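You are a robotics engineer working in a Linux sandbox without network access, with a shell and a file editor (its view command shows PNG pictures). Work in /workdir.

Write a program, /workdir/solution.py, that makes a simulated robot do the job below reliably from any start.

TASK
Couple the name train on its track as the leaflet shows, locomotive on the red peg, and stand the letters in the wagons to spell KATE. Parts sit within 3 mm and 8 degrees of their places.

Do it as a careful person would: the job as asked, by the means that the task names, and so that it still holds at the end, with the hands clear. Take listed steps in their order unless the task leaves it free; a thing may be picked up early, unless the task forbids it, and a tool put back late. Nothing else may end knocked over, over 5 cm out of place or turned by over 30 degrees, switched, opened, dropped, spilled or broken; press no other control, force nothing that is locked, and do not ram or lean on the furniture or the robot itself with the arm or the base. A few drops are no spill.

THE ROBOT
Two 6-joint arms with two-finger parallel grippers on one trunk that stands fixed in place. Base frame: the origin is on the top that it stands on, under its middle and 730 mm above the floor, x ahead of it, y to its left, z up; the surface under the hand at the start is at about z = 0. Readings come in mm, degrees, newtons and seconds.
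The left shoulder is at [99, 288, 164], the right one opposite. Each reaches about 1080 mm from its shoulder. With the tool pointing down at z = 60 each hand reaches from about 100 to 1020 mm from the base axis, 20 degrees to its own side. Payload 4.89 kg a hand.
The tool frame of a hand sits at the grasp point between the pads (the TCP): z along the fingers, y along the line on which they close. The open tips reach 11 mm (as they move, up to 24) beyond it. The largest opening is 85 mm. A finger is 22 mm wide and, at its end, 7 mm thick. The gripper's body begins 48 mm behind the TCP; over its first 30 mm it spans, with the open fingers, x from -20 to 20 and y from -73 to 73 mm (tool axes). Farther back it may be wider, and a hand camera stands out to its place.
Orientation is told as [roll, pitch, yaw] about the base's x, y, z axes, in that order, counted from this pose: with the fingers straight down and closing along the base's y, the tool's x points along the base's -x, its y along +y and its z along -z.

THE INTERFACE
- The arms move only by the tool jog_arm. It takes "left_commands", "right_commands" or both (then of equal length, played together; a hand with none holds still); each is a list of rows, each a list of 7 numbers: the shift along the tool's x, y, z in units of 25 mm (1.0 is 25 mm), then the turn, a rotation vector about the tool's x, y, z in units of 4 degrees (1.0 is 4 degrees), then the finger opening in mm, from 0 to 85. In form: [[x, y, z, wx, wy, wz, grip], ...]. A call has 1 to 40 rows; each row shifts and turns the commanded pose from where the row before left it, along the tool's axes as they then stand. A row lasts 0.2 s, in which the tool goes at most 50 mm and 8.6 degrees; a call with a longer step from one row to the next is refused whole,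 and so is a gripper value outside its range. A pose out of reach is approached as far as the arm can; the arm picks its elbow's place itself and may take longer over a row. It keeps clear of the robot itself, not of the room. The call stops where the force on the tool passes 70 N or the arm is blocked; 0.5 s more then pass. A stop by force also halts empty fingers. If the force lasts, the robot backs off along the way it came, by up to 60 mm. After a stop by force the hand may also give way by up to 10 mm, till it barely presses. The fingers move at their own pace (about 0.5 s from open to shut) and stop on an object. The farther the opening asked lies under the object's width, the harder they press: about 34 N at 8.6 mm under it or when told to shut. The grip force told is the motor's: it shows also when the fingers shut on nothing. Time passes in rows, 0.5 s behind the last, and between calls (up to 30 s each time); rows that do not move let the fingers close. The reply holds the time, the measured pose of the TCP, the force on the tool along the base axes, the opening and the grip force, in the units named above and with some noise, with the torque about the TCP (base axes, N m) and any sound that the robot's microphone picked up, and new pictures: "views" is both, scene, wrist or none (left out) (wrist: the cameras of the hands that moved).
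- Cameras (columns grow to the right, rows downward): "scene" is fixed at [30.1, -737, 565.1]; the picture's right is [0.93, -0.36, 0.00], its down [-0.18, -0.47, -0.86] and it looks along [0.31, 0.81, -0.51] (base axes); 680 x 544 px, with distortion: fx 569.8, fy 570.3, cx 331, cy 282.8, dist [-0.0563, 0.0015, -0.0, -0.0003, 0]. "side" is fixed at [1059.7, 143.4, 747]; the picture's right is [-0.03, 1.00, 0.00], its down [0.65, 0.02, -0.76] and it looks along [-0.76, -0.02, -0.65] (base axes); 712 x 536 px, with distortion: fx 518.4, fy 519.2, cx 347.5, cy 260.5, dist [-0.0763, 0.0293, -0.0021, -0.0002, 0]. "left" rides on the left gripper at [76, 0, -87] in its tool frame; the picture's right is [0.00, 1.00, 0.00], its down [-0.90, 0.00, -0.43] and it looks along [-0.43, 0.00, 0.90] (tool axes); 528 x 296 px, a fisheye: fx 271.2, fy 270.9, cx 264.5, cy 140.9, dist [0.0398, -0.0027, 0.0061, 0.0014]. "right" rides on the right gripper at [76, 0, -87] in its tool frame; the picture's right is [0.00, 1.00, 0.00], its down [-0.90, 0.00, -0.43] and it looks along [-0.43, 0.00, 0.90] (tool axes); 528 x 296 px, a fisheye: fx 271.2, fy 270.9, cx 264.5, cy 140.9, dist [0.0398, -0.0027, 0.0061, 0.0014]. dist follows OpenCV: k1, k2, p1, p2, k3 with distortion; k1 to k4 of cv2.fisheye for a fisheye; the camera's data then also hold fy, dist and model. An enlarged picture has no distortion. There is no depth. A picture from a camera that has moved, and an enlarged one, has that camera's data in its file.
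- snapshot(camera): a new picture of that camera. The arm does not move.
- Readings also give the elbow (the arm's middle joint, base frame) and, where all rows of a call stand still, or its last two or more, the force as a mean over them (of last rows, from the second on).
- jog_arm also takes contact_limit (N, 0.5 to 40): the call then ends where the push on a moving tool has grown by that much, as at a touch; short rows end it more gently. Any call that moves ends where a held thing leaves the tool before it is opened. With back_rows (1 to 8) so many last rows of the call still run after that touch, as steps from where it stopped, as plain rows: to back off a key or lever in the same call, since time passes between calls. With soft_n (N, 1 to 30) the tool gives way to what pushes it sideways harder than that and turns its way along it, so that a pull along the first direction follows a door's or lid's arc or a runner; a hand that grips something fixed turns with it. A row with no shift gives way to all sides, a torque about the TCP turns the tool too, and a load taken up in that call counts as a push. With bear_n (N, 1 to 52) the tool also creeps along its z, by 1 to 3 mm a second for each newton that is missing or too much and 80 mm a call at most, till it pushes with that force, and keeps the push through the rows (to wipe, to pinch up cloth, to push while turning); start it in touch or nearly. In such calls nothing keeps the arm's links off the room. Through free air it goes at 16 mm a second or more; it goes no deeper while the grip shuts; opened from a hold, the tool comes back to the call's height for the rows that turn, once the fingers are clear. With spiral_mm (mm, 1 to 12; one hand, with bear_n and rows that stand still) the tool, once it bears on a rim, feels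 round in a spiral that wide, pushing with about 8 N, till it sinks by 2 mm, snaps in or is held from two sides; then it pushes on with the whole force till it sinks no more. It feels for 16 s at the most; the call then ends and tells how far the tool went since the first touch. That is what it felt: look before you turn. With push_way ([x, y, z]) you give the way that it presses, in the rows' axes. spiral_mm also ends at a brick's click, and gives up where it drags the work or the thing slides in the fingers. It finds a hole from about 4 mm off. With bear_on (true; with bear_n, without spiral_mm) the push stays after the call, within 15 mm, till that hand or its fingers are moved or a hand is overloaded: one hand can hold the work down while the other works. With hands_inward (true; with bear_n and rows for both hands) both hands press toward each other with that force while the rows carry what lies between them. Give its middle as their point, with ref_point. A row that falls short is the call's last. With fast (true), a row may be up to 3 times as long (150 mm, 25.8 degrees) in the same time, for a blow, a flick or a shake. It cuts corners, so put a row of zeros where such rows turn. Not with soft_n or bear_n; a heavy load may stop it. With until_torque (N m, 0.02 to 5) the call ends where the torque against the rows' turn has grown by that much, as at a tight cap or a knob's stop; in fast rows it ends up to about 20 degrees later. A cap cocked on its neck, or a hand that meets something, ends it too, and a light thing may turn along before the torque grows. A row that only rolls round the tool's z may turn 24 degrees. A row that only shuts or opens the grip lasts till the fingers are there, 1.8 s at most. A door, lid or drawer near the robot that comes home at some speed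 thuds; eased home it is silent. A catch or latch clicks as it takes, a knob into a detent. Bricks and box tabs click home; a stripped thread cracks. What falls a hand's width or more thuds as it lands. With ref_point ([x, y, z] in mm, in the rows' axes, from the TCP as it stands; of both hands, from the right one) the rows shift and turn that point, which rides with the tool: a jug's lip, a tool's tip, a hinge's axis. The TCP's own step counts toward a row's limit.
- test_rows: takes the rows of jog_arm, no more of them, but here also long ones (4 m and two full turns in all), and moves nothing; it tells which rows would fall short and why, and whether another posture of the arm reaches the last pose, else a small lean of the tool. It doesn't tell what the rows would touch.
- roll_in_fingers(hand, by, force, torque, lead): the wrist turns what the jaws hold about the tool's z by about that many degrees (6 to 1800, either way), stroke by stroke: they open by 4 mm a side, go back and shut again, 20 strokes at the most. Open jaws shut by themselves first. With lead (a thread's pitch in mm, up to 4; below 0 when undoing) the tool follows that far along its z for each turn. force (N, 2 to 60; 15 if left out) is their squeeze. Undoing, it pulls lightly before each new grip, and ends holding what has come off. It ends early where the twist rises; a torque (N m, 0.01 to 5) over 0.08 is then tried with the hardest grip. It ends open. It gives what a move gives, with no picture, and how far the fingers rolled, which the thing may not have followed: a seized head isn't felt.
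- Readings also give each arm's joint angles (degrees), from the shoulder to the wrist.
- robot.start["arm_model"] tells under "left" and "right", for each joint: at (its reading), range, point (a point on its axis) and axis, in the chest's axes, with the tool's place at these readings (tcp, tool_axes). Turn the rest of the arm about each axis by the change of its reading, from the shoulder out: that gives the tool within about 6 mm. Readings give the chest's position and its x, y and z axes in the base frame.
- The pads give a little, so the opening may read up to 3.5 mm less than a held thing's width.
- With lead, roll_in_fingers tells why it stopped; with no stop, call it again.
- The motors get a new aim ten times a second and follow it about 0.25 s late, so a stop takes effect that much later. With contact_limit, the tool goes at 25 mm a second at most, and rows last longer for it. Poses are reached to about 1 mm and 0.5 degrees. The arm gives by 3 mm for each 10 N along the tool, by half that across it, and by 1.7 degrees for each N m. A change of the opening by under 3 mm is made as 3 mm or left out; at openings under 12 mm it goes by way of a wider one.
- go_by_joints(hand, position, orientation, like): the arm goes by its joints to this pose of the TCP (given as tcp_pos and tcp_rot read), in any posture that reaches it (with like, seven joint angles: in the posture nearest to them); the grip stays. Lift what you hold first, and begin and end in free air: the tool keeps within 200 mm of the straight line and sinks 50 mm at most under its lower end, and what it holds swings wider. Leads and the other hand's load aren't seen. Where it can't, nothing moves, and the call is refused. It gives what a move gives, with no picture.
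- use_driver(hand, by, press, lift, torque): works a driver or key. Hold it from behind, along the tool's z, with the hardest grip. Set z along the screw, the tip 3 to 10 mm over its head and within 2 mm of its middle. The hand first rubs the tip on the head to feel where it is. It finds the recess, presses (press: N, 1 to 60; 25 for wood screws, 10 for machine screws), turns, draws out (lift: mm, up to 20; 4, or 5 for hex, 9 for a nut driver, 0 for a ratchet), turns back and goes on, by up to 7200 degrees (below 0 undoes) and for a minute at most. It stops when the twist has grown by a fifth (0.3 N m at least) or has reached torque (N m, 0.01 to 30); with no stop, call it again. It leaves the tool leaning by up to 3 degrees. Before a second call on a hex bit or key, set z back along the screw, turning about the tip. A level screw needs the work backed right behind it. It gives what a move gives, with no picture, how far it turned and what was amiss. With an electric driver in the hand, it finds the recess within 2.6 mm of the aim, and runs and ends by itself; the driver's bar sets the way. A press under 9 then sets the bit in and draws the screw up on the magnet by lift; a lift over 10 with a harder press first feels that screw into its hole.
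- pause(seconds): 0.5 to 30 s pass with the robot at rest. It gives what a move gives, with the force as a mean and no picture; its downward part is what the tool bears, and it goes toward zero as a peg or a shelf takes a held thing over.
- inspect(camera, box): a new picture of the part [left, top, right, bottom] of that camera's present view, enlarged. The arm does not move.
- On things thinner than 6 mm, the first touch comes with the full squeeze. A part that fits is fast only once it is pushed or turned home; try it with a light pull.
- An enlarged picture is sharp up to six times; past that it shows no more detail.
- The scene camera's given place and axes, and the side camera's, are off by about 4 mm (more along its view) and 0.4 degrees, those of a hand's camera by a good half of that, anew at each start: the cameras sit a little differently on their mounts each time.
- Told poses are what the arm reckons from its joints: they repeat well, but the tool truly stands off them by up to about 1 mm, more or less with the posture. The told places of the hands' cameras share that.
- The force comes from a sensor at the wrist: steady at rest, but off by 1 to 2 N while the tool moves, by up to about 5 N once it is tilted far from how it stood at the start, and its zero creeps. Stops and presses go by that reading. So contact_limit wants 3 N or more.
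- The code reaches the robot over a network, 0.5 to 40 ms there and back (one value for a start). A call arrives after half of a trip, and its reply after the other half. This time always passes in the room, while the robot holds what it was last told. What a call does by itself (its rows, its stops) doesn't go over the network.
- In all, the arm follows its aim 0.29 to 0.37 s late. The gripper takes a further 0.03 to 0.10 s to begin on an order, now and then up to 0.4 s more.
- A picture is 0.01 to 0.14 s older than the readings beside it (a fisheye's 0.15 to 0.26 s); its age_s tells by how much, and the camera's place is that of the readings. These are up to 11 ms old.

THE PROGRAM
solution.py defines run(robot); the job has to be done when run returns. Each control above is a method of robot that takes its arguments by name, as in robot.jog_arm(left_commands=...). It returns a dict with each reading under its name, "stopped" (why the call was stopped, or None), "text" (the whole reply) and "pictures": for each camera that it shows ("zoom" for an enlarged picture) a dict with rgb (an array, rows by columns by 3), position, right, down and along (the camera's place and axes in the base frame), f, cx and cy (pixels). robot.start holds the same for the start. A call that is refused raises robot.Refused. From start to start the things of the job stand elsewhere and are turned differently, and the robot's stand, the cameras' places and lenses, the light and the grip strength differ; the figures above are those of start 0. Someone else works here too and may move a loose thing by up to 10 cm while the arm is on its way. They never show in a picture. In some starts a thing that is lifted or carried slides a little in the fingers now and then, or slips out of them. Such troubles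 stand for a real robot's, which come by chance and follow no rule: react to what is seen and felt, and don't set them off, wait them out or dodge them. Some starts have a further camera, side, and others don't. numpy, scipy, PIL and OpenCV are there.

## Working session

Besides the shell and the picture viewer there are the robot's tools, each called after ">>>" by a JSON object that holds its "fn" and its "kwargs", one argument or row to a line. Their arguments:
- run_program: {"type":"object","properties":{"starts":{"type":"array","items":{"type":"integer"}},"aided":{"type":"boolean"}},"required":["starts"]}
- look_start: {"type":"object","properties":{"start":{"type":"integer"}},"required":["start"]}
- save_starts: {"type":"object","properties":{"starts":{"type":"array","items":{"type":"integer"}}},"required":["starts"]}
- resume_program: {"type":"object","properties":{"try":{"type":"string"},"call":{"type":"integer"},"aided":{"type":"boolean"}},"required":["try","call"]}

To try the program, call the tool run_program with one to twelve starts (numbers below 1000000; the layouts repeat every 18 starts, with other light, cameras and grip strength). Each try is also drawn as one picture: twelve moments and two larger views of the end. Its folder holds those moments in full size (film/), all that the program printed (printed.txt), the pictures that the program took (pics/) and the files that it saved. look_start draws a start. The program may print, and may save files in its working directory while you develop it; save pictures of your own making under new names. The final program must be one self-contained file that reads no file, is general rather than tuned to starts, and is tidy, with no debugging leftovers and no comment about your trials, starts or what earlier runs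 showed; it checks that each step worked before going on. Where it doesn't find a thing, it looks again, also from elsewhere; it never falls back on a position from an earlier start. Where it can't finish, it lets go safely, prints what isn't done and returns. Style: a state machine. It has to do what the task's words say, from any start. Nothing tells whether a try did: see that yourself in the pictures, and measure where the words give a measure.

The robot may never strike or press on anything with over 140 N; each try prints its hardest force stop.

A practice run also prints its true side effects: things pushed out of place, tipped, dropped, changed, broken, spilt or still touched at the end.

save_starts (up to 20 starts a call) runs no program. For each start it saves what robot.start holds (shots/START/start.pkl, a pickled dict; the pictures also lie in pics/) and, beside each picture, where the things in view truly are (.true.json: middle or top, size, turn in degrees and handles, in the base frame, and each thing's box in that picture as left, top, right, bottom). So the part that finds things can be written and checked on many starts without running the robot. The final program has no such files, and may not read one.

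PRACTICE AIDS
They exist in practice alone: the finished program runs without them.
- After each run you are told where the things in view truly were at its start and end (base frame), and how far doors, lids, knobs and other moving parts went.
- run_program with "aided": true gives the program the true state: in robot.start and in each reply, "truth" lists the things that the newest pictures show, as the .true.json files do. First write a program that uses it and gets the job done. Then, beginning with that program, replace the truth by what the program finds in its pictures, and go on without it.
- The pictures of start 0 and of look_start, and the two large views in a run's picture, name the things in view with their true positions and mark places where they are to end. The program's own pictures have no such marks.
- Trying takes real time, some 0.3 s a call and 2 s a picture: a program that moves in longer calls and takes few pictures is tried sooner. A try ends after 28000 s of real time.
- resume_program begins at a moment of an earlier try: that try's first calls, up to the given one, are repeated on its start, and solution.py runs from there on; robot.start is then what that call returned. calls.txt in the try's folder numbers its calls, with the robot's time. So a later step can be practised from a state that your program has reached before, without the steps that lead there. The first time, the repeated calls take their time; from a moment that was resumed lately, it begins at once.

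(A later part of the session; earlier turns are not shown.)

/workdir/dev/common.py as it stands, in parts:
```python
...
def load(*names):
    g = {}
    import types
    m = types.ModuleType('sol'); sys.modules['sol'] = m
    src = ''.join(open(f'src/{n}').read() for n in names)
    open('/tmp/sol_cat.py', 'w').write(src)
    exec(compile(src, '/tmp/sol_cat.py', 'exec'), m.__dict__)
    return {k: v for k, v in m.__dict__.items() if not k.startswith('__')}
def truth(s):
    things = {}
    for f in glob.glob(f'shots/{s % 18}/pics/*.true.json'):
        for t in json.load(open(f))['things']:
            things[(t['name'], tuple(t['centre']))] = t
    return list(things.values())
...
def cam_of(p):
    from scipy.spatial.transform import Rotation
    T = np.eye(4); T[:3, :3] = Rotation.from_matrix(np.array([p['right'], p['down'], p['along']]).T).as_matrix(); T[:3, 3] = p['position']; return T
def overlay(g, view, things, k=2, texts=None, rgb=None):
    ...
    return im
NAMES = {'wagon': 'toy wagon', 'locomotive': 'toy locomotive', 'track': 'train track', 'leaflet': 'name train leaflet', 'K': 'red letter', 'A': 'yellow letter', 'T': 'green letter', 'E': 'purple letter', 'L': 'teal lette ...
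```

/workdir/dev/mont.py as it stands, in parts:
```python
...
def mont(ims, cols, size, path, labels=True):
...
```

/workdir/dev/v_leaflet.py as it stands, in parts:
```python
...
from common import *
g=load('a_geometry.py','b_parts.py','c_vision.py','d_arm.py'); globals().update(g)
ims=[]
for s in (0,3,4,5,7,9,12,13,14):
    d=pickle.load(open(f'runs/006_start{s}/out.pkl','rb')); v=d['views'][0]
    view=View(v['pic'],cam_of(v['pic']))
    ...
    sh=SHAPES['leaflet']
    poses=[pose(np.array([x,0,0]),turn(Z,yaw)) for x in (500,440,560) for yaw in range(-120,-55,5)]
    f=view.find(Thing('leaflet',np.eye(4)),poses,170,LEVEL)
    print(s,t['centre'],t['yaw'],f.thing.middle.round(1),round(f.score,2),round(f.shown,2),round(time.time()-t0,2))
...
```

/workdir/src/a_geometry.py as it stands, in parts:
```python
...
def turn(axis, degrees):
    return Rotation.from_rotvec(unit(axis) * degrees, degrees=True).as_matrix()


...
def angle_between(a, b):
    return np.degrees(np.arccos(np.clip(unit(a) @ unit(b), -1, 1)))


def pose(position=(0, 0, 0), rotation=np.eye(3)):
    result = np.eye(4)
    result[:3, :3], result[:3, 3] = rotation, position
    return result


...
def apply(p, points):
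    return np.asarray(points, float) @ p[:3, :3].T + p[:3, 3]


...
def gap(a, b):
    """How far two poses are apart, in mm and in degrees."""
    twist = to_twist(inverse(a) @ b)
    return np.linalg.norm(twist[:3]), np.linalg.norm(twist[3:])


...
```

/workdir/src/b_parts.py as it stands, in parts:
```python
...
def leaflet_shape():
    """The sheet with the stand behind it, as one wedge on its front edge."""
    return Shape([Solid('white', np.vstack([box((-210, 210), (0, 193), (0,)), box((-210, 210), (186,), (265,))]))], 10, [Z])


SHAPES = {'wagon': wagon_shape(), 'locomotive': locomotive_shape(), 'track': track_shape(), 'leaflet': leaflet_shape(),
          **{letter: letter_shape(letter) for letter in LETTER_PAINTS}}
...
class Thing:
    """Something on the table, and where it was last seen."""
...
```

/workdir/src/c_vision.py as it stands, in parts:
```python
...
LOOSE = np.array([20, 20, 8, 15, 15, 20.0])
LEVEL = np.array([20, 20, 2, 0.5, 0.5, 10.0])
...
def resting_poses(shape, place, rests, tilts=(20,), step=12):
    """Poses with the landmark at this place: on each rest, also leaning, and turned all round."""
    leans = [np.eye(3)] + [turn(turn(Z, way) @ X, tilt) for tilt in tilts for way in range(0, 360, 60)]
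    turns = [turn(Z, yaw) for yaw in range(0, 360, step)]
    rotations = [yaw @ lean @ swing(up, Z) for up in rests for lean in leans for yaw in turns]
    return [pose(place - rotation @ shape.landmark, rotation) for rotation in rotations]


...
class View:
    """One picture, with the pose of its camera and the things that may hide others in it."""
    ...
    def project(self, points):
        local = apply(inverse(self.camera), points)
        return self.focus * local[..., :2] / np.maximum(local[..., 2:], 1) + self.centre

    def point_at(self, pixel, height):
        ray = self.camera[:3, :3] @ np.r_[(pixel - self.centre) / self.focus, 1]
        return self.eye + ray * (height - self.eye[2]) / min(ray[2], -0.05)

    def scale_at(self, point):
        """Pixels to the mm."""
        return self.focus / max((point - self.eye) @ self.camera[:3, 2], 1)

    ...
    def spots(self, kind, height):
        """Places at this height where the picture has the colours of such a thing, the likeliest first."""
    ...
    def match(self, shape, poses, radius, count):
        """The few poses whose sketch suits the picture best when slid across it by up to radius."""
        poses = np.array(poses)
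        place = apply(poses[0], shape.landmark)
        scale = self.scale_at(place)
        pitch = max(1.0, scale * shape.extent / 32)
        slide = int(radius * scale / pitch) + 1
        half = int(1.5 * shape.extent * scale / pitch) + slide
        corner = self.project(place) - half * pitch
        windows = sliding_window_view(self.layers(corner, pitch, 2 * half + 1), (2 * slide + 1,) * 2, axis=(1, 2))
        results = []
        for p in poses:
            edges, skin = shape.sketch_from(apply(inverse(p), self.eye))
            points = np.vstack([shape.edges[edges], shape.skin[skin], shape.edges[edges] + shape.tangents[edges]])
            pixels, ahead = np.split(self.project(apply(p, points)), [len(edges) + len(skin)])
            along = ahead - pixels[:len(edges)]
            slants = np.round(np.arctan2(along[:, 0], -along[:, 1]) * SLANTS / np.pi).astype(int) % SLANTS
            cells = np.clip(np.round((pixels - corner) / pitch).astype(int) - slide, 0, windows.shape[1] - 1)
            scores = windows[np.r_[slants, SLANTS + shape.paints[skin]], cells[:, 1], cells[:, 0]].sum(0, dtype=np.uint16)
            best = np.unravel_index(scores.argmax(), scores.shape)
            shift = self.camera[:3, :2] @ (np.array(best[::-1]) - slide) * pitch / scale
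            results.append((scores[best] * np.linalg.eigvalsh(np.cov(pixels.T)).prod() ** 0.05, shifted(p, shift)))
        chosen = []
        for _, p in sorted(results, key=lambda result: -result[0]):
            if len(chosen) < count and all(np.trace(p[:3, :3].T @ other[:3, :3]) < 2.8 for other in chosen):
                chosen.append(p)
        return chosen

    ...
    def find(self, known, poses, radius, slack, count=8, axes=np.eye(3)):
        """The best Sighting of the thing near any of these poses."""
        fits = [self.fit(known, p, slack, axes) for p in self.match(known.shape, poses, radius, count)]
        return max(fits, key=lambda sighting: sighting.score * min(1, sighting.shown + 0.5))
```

View /workdir/dev/a.png

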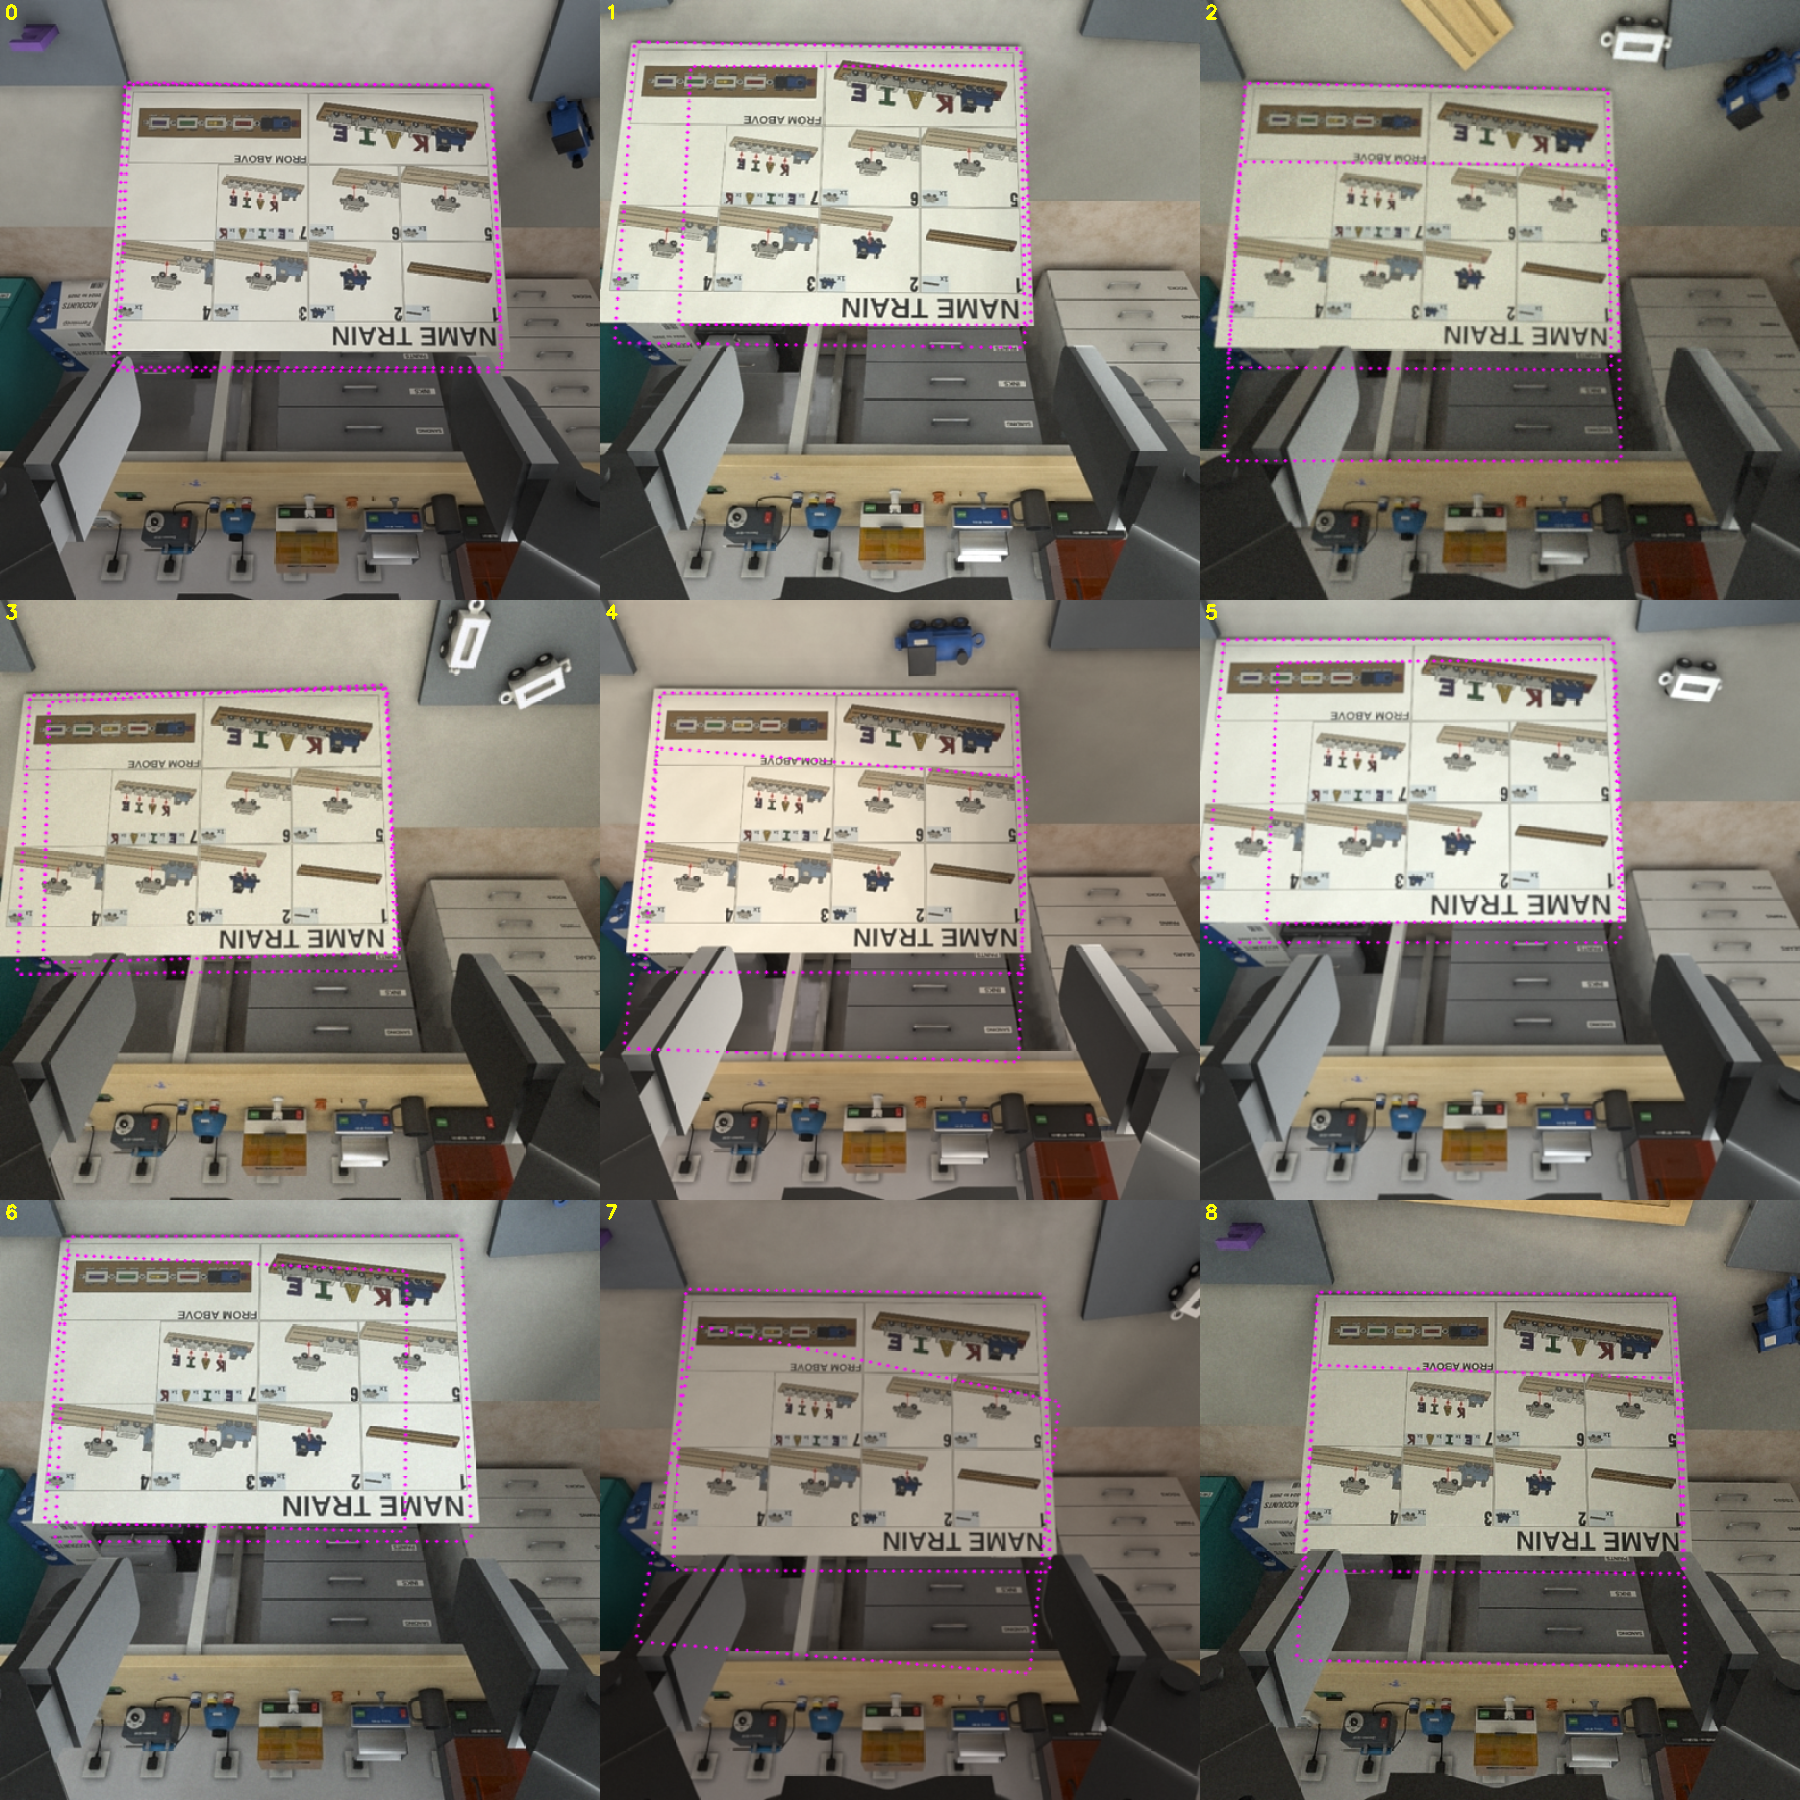

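```bash
cd /workdir && python3 - <<'EOF'
p='src/b_parts.py'; s=open(p).read()
s=s.replace("(186,), (265,)","(153,), (264,)")
open(p,'w').write(s)
p='src/c_vision.py'; s=open(p).read()
s=s.replace("""        poses = np.array(poses)
        place = apply(poses[0], shape.landmark)
        scale = self.scale_at(place)
""","""        places = np.array([apply(p, shape.landmark) for p in poses])
        place = places.mean(0)
        scale = self.scale_at(place)
""")
s=s.replace("half = int(1.5 * shape.extent * scale / pitch) + slide","half = int((1.4 * shape.extent + np.ptp(places, axis=0).max() / 2) * scale / pitch) + slide")
s=s.replace("        for p in poses:\n            edges, skin","        for p, place in zip(poses, places):\n            edges, skin")
s=s.replace("shift = self.camera[:3, :2] @ (np.array(best[::-1]) - slide) * pitch / scale","shift = self.point_at(self.project(place) + (np.array(best[::-1]) - slide) * pitch, place[2]) - place")
s=s.replace("""            if len(chosen) < count and all(np.trace(p[:3, :3].T @ other[:3, :3]) < 2.8 for other in chosen):
                chosen.append(p)
        return chosen""","""            if all(np.any(np.greater(gap(p, other), (shape.extent / 8, 20))) for other in chosen):
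                chosen.append(p)
            if len(chosen) == count:
                break
        return chosen""")
open(p,'w').write(s)
p='dev/v_leaflet.py'; s=open(p).read()
s=s.replace("for x in (500,440,560) for yaw in range(-120,-55,5)]","for x in range(400,651,30) for y in range(-200,201,50) for yaw in range(-120,-55,5)]").replace("[x,0,0]","[x,y,0]").replace("poses,170","poses,30")
open(p,'w').write(s)
EOF
python3 dev/v_leaflet.py
cat > dev/v_survey.py <<'EOF'
import sys; sys.path.insert(0,'dev')
from common import *
g=load('a_geometry.py','b_parts.py','c_vision.py','d_arm.py'); globals().update(g)
ims=[]; kinds=sys.argv[1].split(',')
for s in map(int,sys.argv[2:]):
    d=pickle.load(open(f'runs/006_start{s}/out.pkl','rb')); T=truth(s)
    t=[t for t in T if t['name']=='name train leaflet'][0]
    R=turn(Z,t['yaw']); lf=Thing('leaflet',pose(np.array(t['centre'])-R@SHAPES['leaflet'].middle,R))
    t0=time.time(); out=[]; seen=set(); false=[]
    for vi,v in enumerate(d['views'][1:],1):
        view=View(v['pic'],cam_of(v['pic']),[lf]); th=[]; tx=[]
        for kind in kinds:
            sh=SHAPES[kind]
            for p in view.spots(kind,26):
                if kind=='track': f=view.find(Thing(kind,np.eye(4)),resting_poses(sh,p*(1,1,0)+(0,0,22.6),sh.rests,(),4),12,LEVEL,3)
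                else: f=view.find(Thing(kind,np.eye(4)),resting_poses(sh,p,sh.rests),25,LOOSE)
                c=[t for t in T if t['name']==NAMES[kind]]
                t=min(c,key=lambda t:np.linalg.norm(t['centre']-f.thing.middle)) if c else dict(centre=[0,0,0],yaw=0,tilt=0)
                e=f.thing.middle-t['centre']; R=f.thing.pose[:3,:3]
                dy=(np.degrees(np.arctan2(R[1,0],R[0,0]))-t['yaw']+180)%360-180; dt=angle_between(R[:,2],Z)-t['tilt']
                ok=np.linalg.norm(e)<14 and abs(dy)<8 and abs(dt)<8
                if ok: out.append(f'{kind[0]}{f.score:.2f}/{f.shown:.1f}'); seen.add(tuple(t['centre']))
                elif np.linalg.norm(e)<30: false.append(f'~{vi}{kind[0]}{f.score:.2f}/{f.shown:.1f}({dy:.0f},{dt:.0f})')
                elif f.score>0.2: false.append(f'!{vi}{kind[0]}{f.score:.2f}/{f.shown:.1f}')
                th.append(f.thing); tx.append(f'{f.score:.2f}')
        if th: ims.append(overlay(g,view,th,2,tx))
    print(s,f'{time.time()-t0:.0f}s',*out); print('   BAD',*false,'MISSED',[(t['name'],t['centre']) for t in T if t['name'] in [NAMES[k] for k in kinds] and tuple(t['centre']) not in seen])
mont(ims[:12],4,500,'dev/a.png')
EOF
python3 dev/v_survey.py wagon 3 13 0 4 5 7 9 12 14
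```

```text
0 [611.0, 9.0, 133.0] -90.0 [615.9  10.4 130.2] 0.88 1.0 0.49
3 [567.0, -82.0, 133.0] -91.0 [574.3 -79.3 132.1] 0.67 1.0 0.48
4 [614.0, -86.0, 133.0] -91.0 [610.5 -82.5 132.1] 0.89 1.0 0.47
5 [618.0, -109.0, 133.0] -89.0 [ 618.4 -110.   131. ] 0.88 0.97 0.45
7 [621.0, -73.0, 133.0] -90.0 [617.3 -71.3 130.3] 0.84 1.0 0.44
9 [560.0, -90.0, 133.0] -90.0 [560.8 -91.3 133.9] 0.43 0.87 0.79
12 [560.0, -40.0, 133.0] -90.0 [565.6 -39.8 130.9] 0.72 1.0 0.47
13 [620.0, -43.0, 133.0] -91.0 [635.7 -40.1 132.5] 0.53 1.0 0.49
14 [621.0, -8.0, 133.0] -90.0 [622.8  -7.6 132.2] 0.6 1.0 0.47
3 25s w0.67/1.0 w0.64/1.0 w0.69/1.0 w0.62/1.0 w0.62/0.8 w0.64/1.0 w0.46/0.9
   BAD !4w0.30/0.6 !4w0.21/0.6 !5w0.21/1.0 !6w0.46/0.6 !6w0.20/1.0 !7w0.47/0.2 !7w0.21/0.5 !8w0.41/0.4 !9w0.21/0.5 !10w0.29/0.5 MISSED []
13 21s w0.63/1.0 w0.68/0.4 w0.68/1.0 w0.62/0.7 w0.63/1.0 w0.61/1.0 w0.72/0.5
   BAD !4w0.31/0.3 !5w0.43/0.7 !6w0.34/0.4 !7w0.50/0.4 !9w0.22/0.7 !9w0.22/0.3 !9w0.20/1.0 MISSED []
0 20s w0.66/1.0 w0.67/1.0 w0.69/1.0 w0.67/1.0 w0.65/1.0 w0.66/1.0 w0.75/1.0
   BAD !3w0.35/1.0 !4w0.21/0.5 !7w0.21/1.0 !7w0.30/0.9 !8w0.22/0.6 !9w0.23/1.0 !9w0.26/0.4 !10w0.39/0.7 !10w0.26/0.8 !10w0.21/0.6 !10w0.22/0.8 MISSED []
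4 16s w0.62/0.8 w0.65/1.0 w0.68/0.8 w0.68/1.0 w0.61/1.0 w0.60/1.0 w0.68/0.6
   BAD !2w0.31/0.6 !5w0.33/0.5 !6w0.32/0.4 !8w0.25/1.0 !8w0.24/1.0 !9w0.32/0.8 !9w0.21/0.6 !10w0.39/1.0 MISSED []
5 15s w0.64/1.0 w0.68/1.0 w0.76/0.6 w0.60/1.0 w0.70/1.0 w0.68/0.9
   BAD ~1w0.45/0.5(177,12) !1w0.34/0.3 !2w0.39/0.5 !3w0.27/0.2 !4w0.26/1.0 !5w0.25/1.0 !10w0.24/0.2 MISSED []
7 16s w0.57/1.0 w0.66/1.0 w0.70/0.9 w0.67/1.0 w0.69/1.0 w0.63/1.0 w0.65/1.0
   BAD !2w0.43/0.4 !2w0.51/0.4 !3w0.21/1.0 !7w0.71/0.2 !8w0.22/1.0 !9w0.32/0.7 !9w0.22/0.8 !9w0.37/0.4 !9w0.21/0.5 !10w0.21/1.0 MISSED []
9 16s w0.66/1.0 w0.70/1.0 w0.62/1.0 w0.65/1.0 w0.66/1.0 w0.63/1.0 w0.65/1.0
   BAD !3w0.23/1.0 !4w0.30/1.0 !4w0.21/0.5 !7w0.30/0.4 !8w0.21/1.0 !9w0.21/0.7 !9w0.23/1.0 !10w0.22/1.0 MISSED []
12 15s w0.63/1.0 w0.69/1.0 w0.69/1.0 w0.69/1.0 w0.63/0.8 w0.64/1.0 w0.56/1.0
   BAD ~4w0.59/0.8(180,-2) !7w0.55/0.3 !8w0.41/0.4 !8w0.20/0.6 !9w0.24/0.6 !9w0.27/0.5 !9w0.23/1.0 !10w0.21/1.0 MISSED []
14 19s w0.66/0.9 w0.67/1.0 w0.66/1.0 w0.66/1.0 w0.63/1.0 w0.56/0.4
   BAD !2w0.26/0.5 ~4w0.64/0.5(-0,177) !4w0.23/0.4 !4w0.21/0.7 !5w0.27/1.0 !6w0.23/0.9 !6w0.21/1.0 !7w0.23/1.0 !7w0.22/0.6 !9w0.27/1.0 !9w0.27/0.5 !10w0.21/1.0 !10w0.27/1.0 MISSED []
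```

View /workdir/dev/a.png

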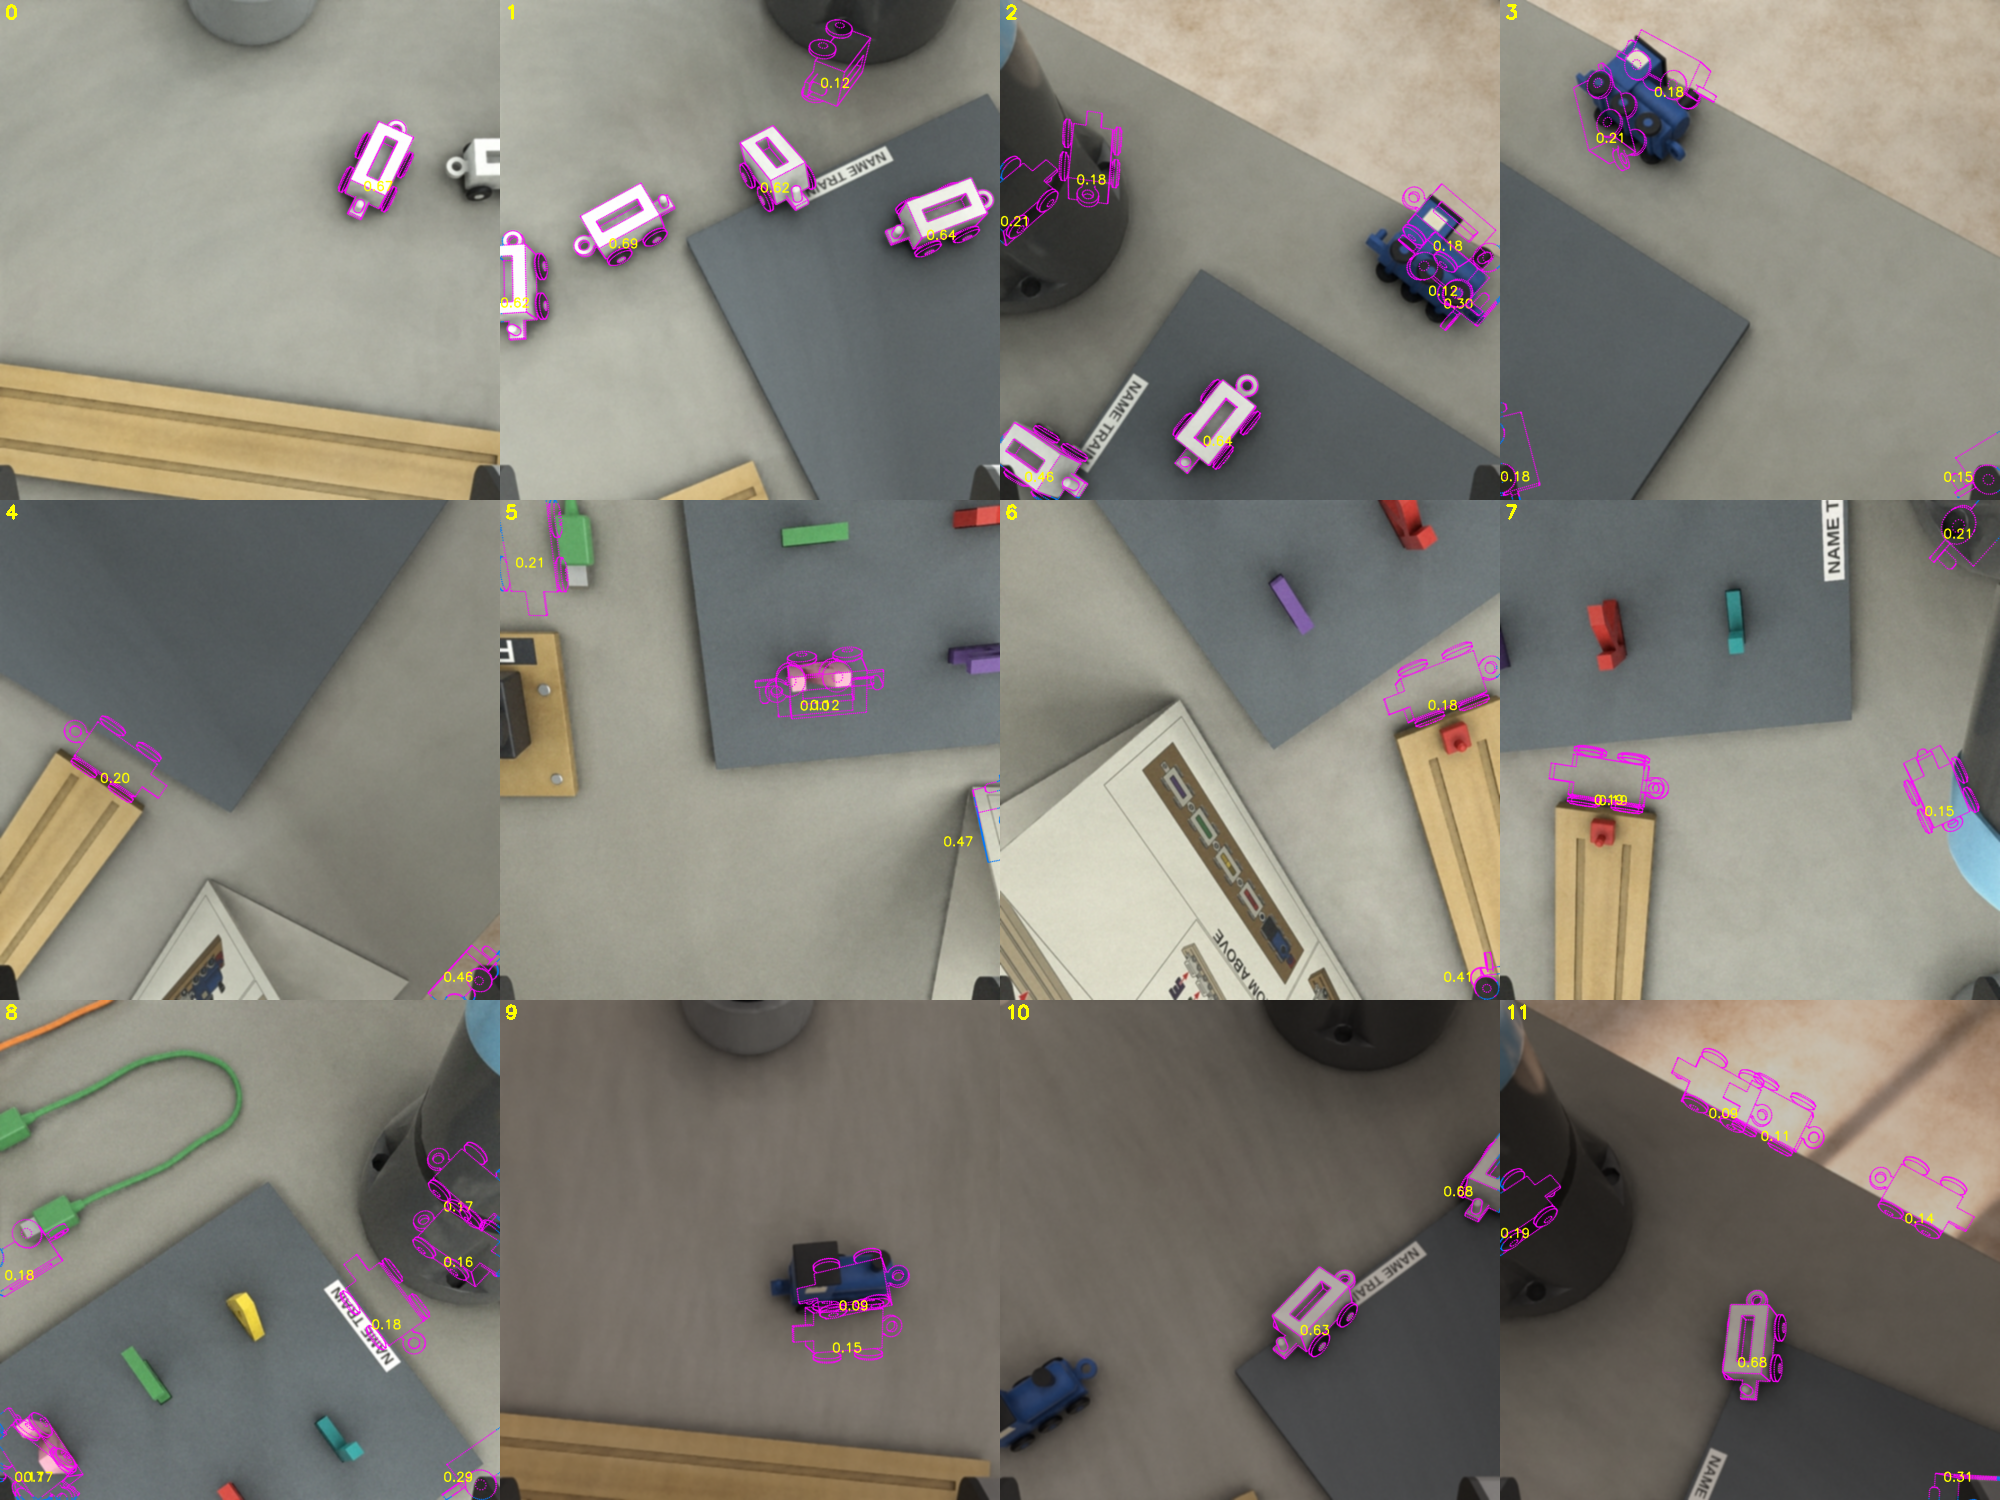

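```bash
cd /workdir && python3 dev/v_survey.py locomotive,track 3 13 0 4 5 7 9 12 14; cp dev/a.png dev/b.png; python3 dev/v_survey.py K,A,T,E,L,N 3 13 0 4 5 7 9 12 14
```

```text
3 5s l0.74/1.0 l0.67/1.0 t0.74/0.4 t0.80/0.5
   BAD MISSED []
13 4s t0.86/0.8 l0.56/1.0 l0.57/1.0 l0.54/0.8 t0.90/0.5
   BAD MISSED []
0 3s t0.91/0.3 l0.68/0.7 t0.86/0.6
   BAD MISSED []
4 3s l0.59/1.0 l0.59/1.0 t0.73/0.8
   BAD MISSED []
5 3s t0.90/0.7 t0.89/0.6 l0.76/1.0 t0.84/0.2
   BAD MISSED []
7 4s l0.59/1.0 t0.89/0.7 t0.90/0.4 l0.62/0.8 t0.87/0.3
   BAD MISSED []
9 4s t0.87/0.7 l0.60/1.0 l0.60/1.0 t0.82/0.2
   BAD MISSED []
12 5s t0.91/0.5 t0.35/0.8 l0.42/0.9 t0.86/0.2 l0.52/1.0
   BAD ~6l0.24/1.0(-3,163) MISSED []
14 2s l0.68/0.9 t0.88/0.6
   BAD MISSED []
3 15s T0.92/1.0 N0.66/1.0 K0.69/1.0 T0.73/1.0 N0.71/1.0
   BAD !7T0.29/0.9 ~7E0.63/0.8(180,1) ~8E0.86/1.0(179,1) !8N0.28/0.6 !9L0.80/1.0 !9N0.36/1.0 ~10A0.66/1.0(179,1) !10L0.78/1.0 MISSED [('purple letter', [378.0, -308.0, 30.0]), ('yellow letter', [239.0, -422.0, 30.0])]
13 13s K0.69/0.8 E0.72/1.0 N0.72/1.0 K0.84/1.0 E0.72/1.0 L0.79/0.7 L0.77/1.0
   BAD !1K0.25/0.7 ~7T0.78/1.0(-180,1) ~10A0.84/1.0(-179,1) ~10T0.72/1.0(180,1) MISSED [('green letter', [375.0, -415.0, 30.0]), ('yellow letter', [300.0, -415.0, 30.0])]
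0 12s N0.52/1.0 E0.65/1.0 L0.81/1.0 N0.63/1.0 L0.83/1.0 A0.84/1.0
   BAD !7T0.23/1.0 !7T0.27/1.0 ~7T0.75/1.0(180,0) ~8K0.69/1.0(180,3) !8N0.46/1.0 ~9A0.69/0.9(-180,0) !9N0.37/0.6 !10T0.29/1.0 MISSED [('red letter', [375.0, -265.0, 30.0]), ('green letter', [375.0, -365.0, 30.0])]
4 6s K0.64/1.0 T0.72/1.0 E0.62/1.0 N0.60/1.0 E0.67/1.0 L0.83/0.9 A0.79/1.0 T0.73/0.9 L0.82/1.0
   BAD !10N0.29/0.5 MISSED []
5 8s K0.68/1.0 T0.74/1.0 E0.66/1.0 N0.74/1.0 E0.71/1.0 K0.62/0.5 A0.90/1.0 T0.77/1.0
   BAD !9L0.83/1.0 !10L0.74/1.0 MISSED []
7 10s K0.68/1.0 T0.71/1.0 E0.67/1.0 N0.75/1.0 E0.71/1.0 L0.84/1.0 T0.77/1.0 L0.87/1.0
   BAD !2K0.47/0.6 ~10A0.86/1.0(-178,1) MISSED [('yellow letter', [290.0, -459.0, 30.0])]
9 10s K0.81/1.0 T0.92/1.0 E0.64/1.0 N0.70/1.0 K0.65/1.0 L0.73/1.0 K0.63/1.0 T0.70/1.0 L0.71/1.0
   BAD !9N0.36/0.9 ~10A0.75/1.0(173,3) !10T0.26/0.9 MISSED [('yellow letter', [250.0, -465.0, 30.0])]
12 15s K0.79/0.6 T0.87/1.0 E0.64/0.9 N0.62/1.0 K0.60/1.0 K0.60/1.0 L0.65/1.0 A0.62/1.0 T0.66/1.0 L0.73/1.0 N0.67/0.9
   BAD !1K0.31/0.7 !3K0.24/0.8 !6K0.33/0.5 !7T0.40/0.8 ~8E0.86/1.0(179,2) !8N0.37/0.9 !9N0.29/1.0 !10T0.24/1.0 MISSED []
14 13s T0.68/1.0 N0.67/1.0 K0.82/1.0 E0.65/1.0 L0.76/1.0 N0.68/1.0 A0.61/1.0 L0.77/1.0 A0.47/1.0
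   BAD !7T0.25/1.0 MISSED []
```

View /workdir/dev/a.png

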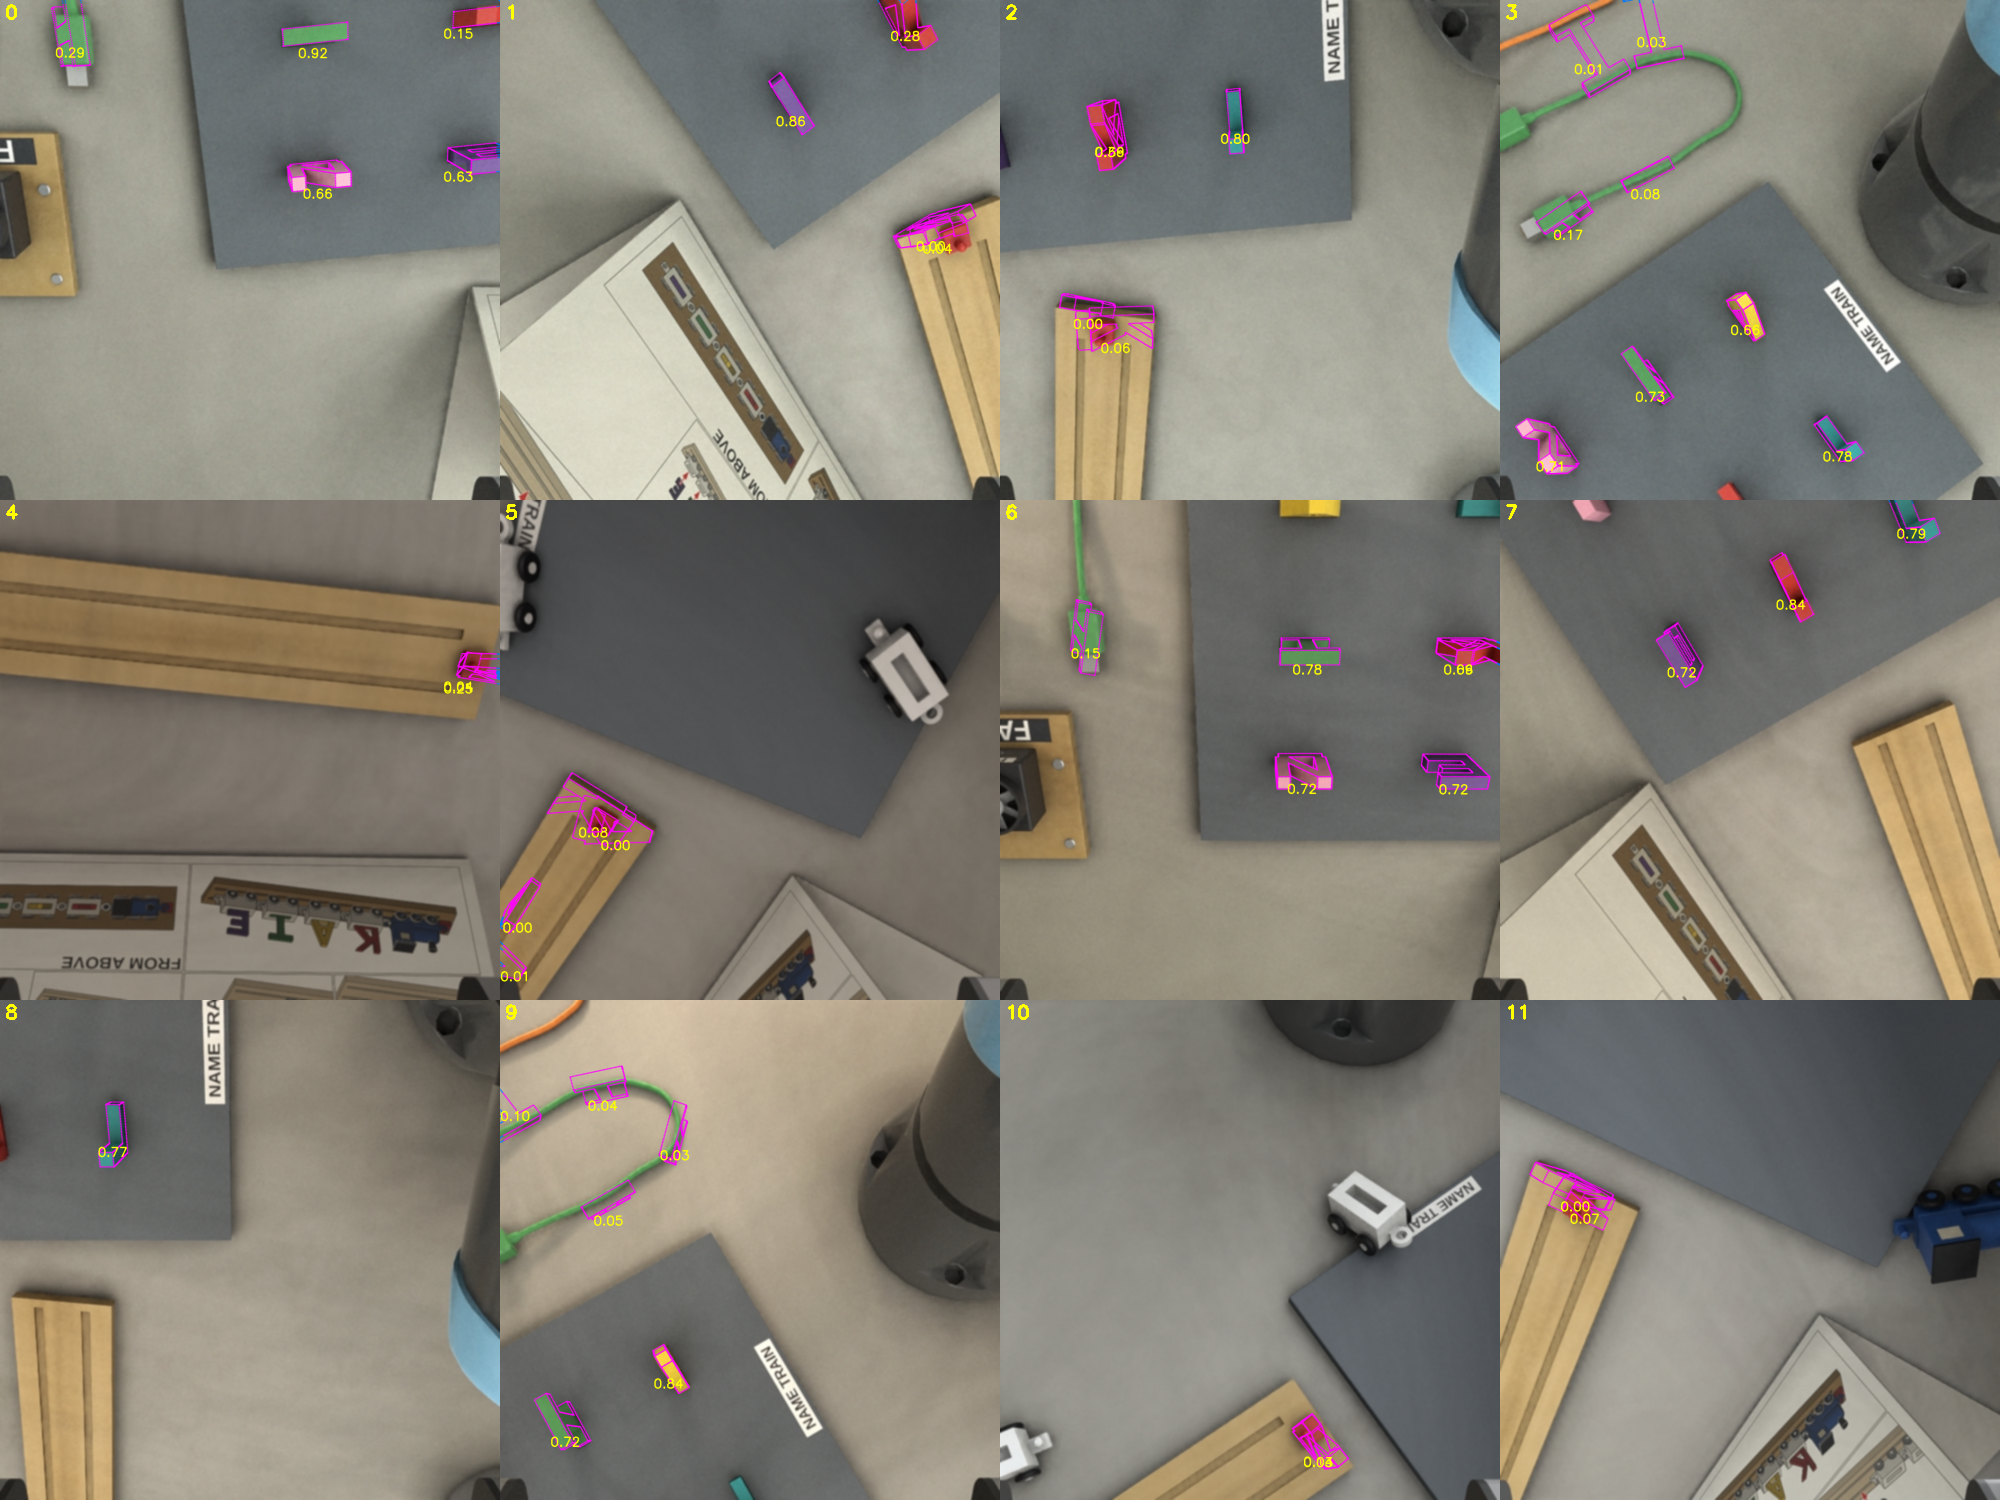

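```bash
cd /workdir && python3 dev/v_survey.py locomotive,track 12 && python3 - <<'EOF'
import sys; sys.path.insert(0,'dev')
from common import *
g=load('a_geometry.py','b_parts.py','c_vision.py','d_arm.py'); globals().update(g)
d=pickle.load(open(f'runs/006_start12/out.pkl','rb'))
ims=[]
for i in (2,3,5,6):
    v=d['views'][i]; view=View(v['pic'],cam_of(v['pic']))
    ims.append((np.dstack([view.paints[3],view.paints[1],view.paints[7]])*255).astype(np.uint8))
a=cv2.imread('dev/a.png'); mont(ims,4,500,'dev/b.png'); cv2.imwrite('dev/a.png',np.vstack([a,cv2.imread('dev/b.png')]))
EOF
```

```text
12 7s t0.91/0.5 t0.35/0.8 l0.42/0.9 t0.86/0.2 l0.52/1.0
   BAD ~6l0.24/1.0(-3,163) MISSED []
```

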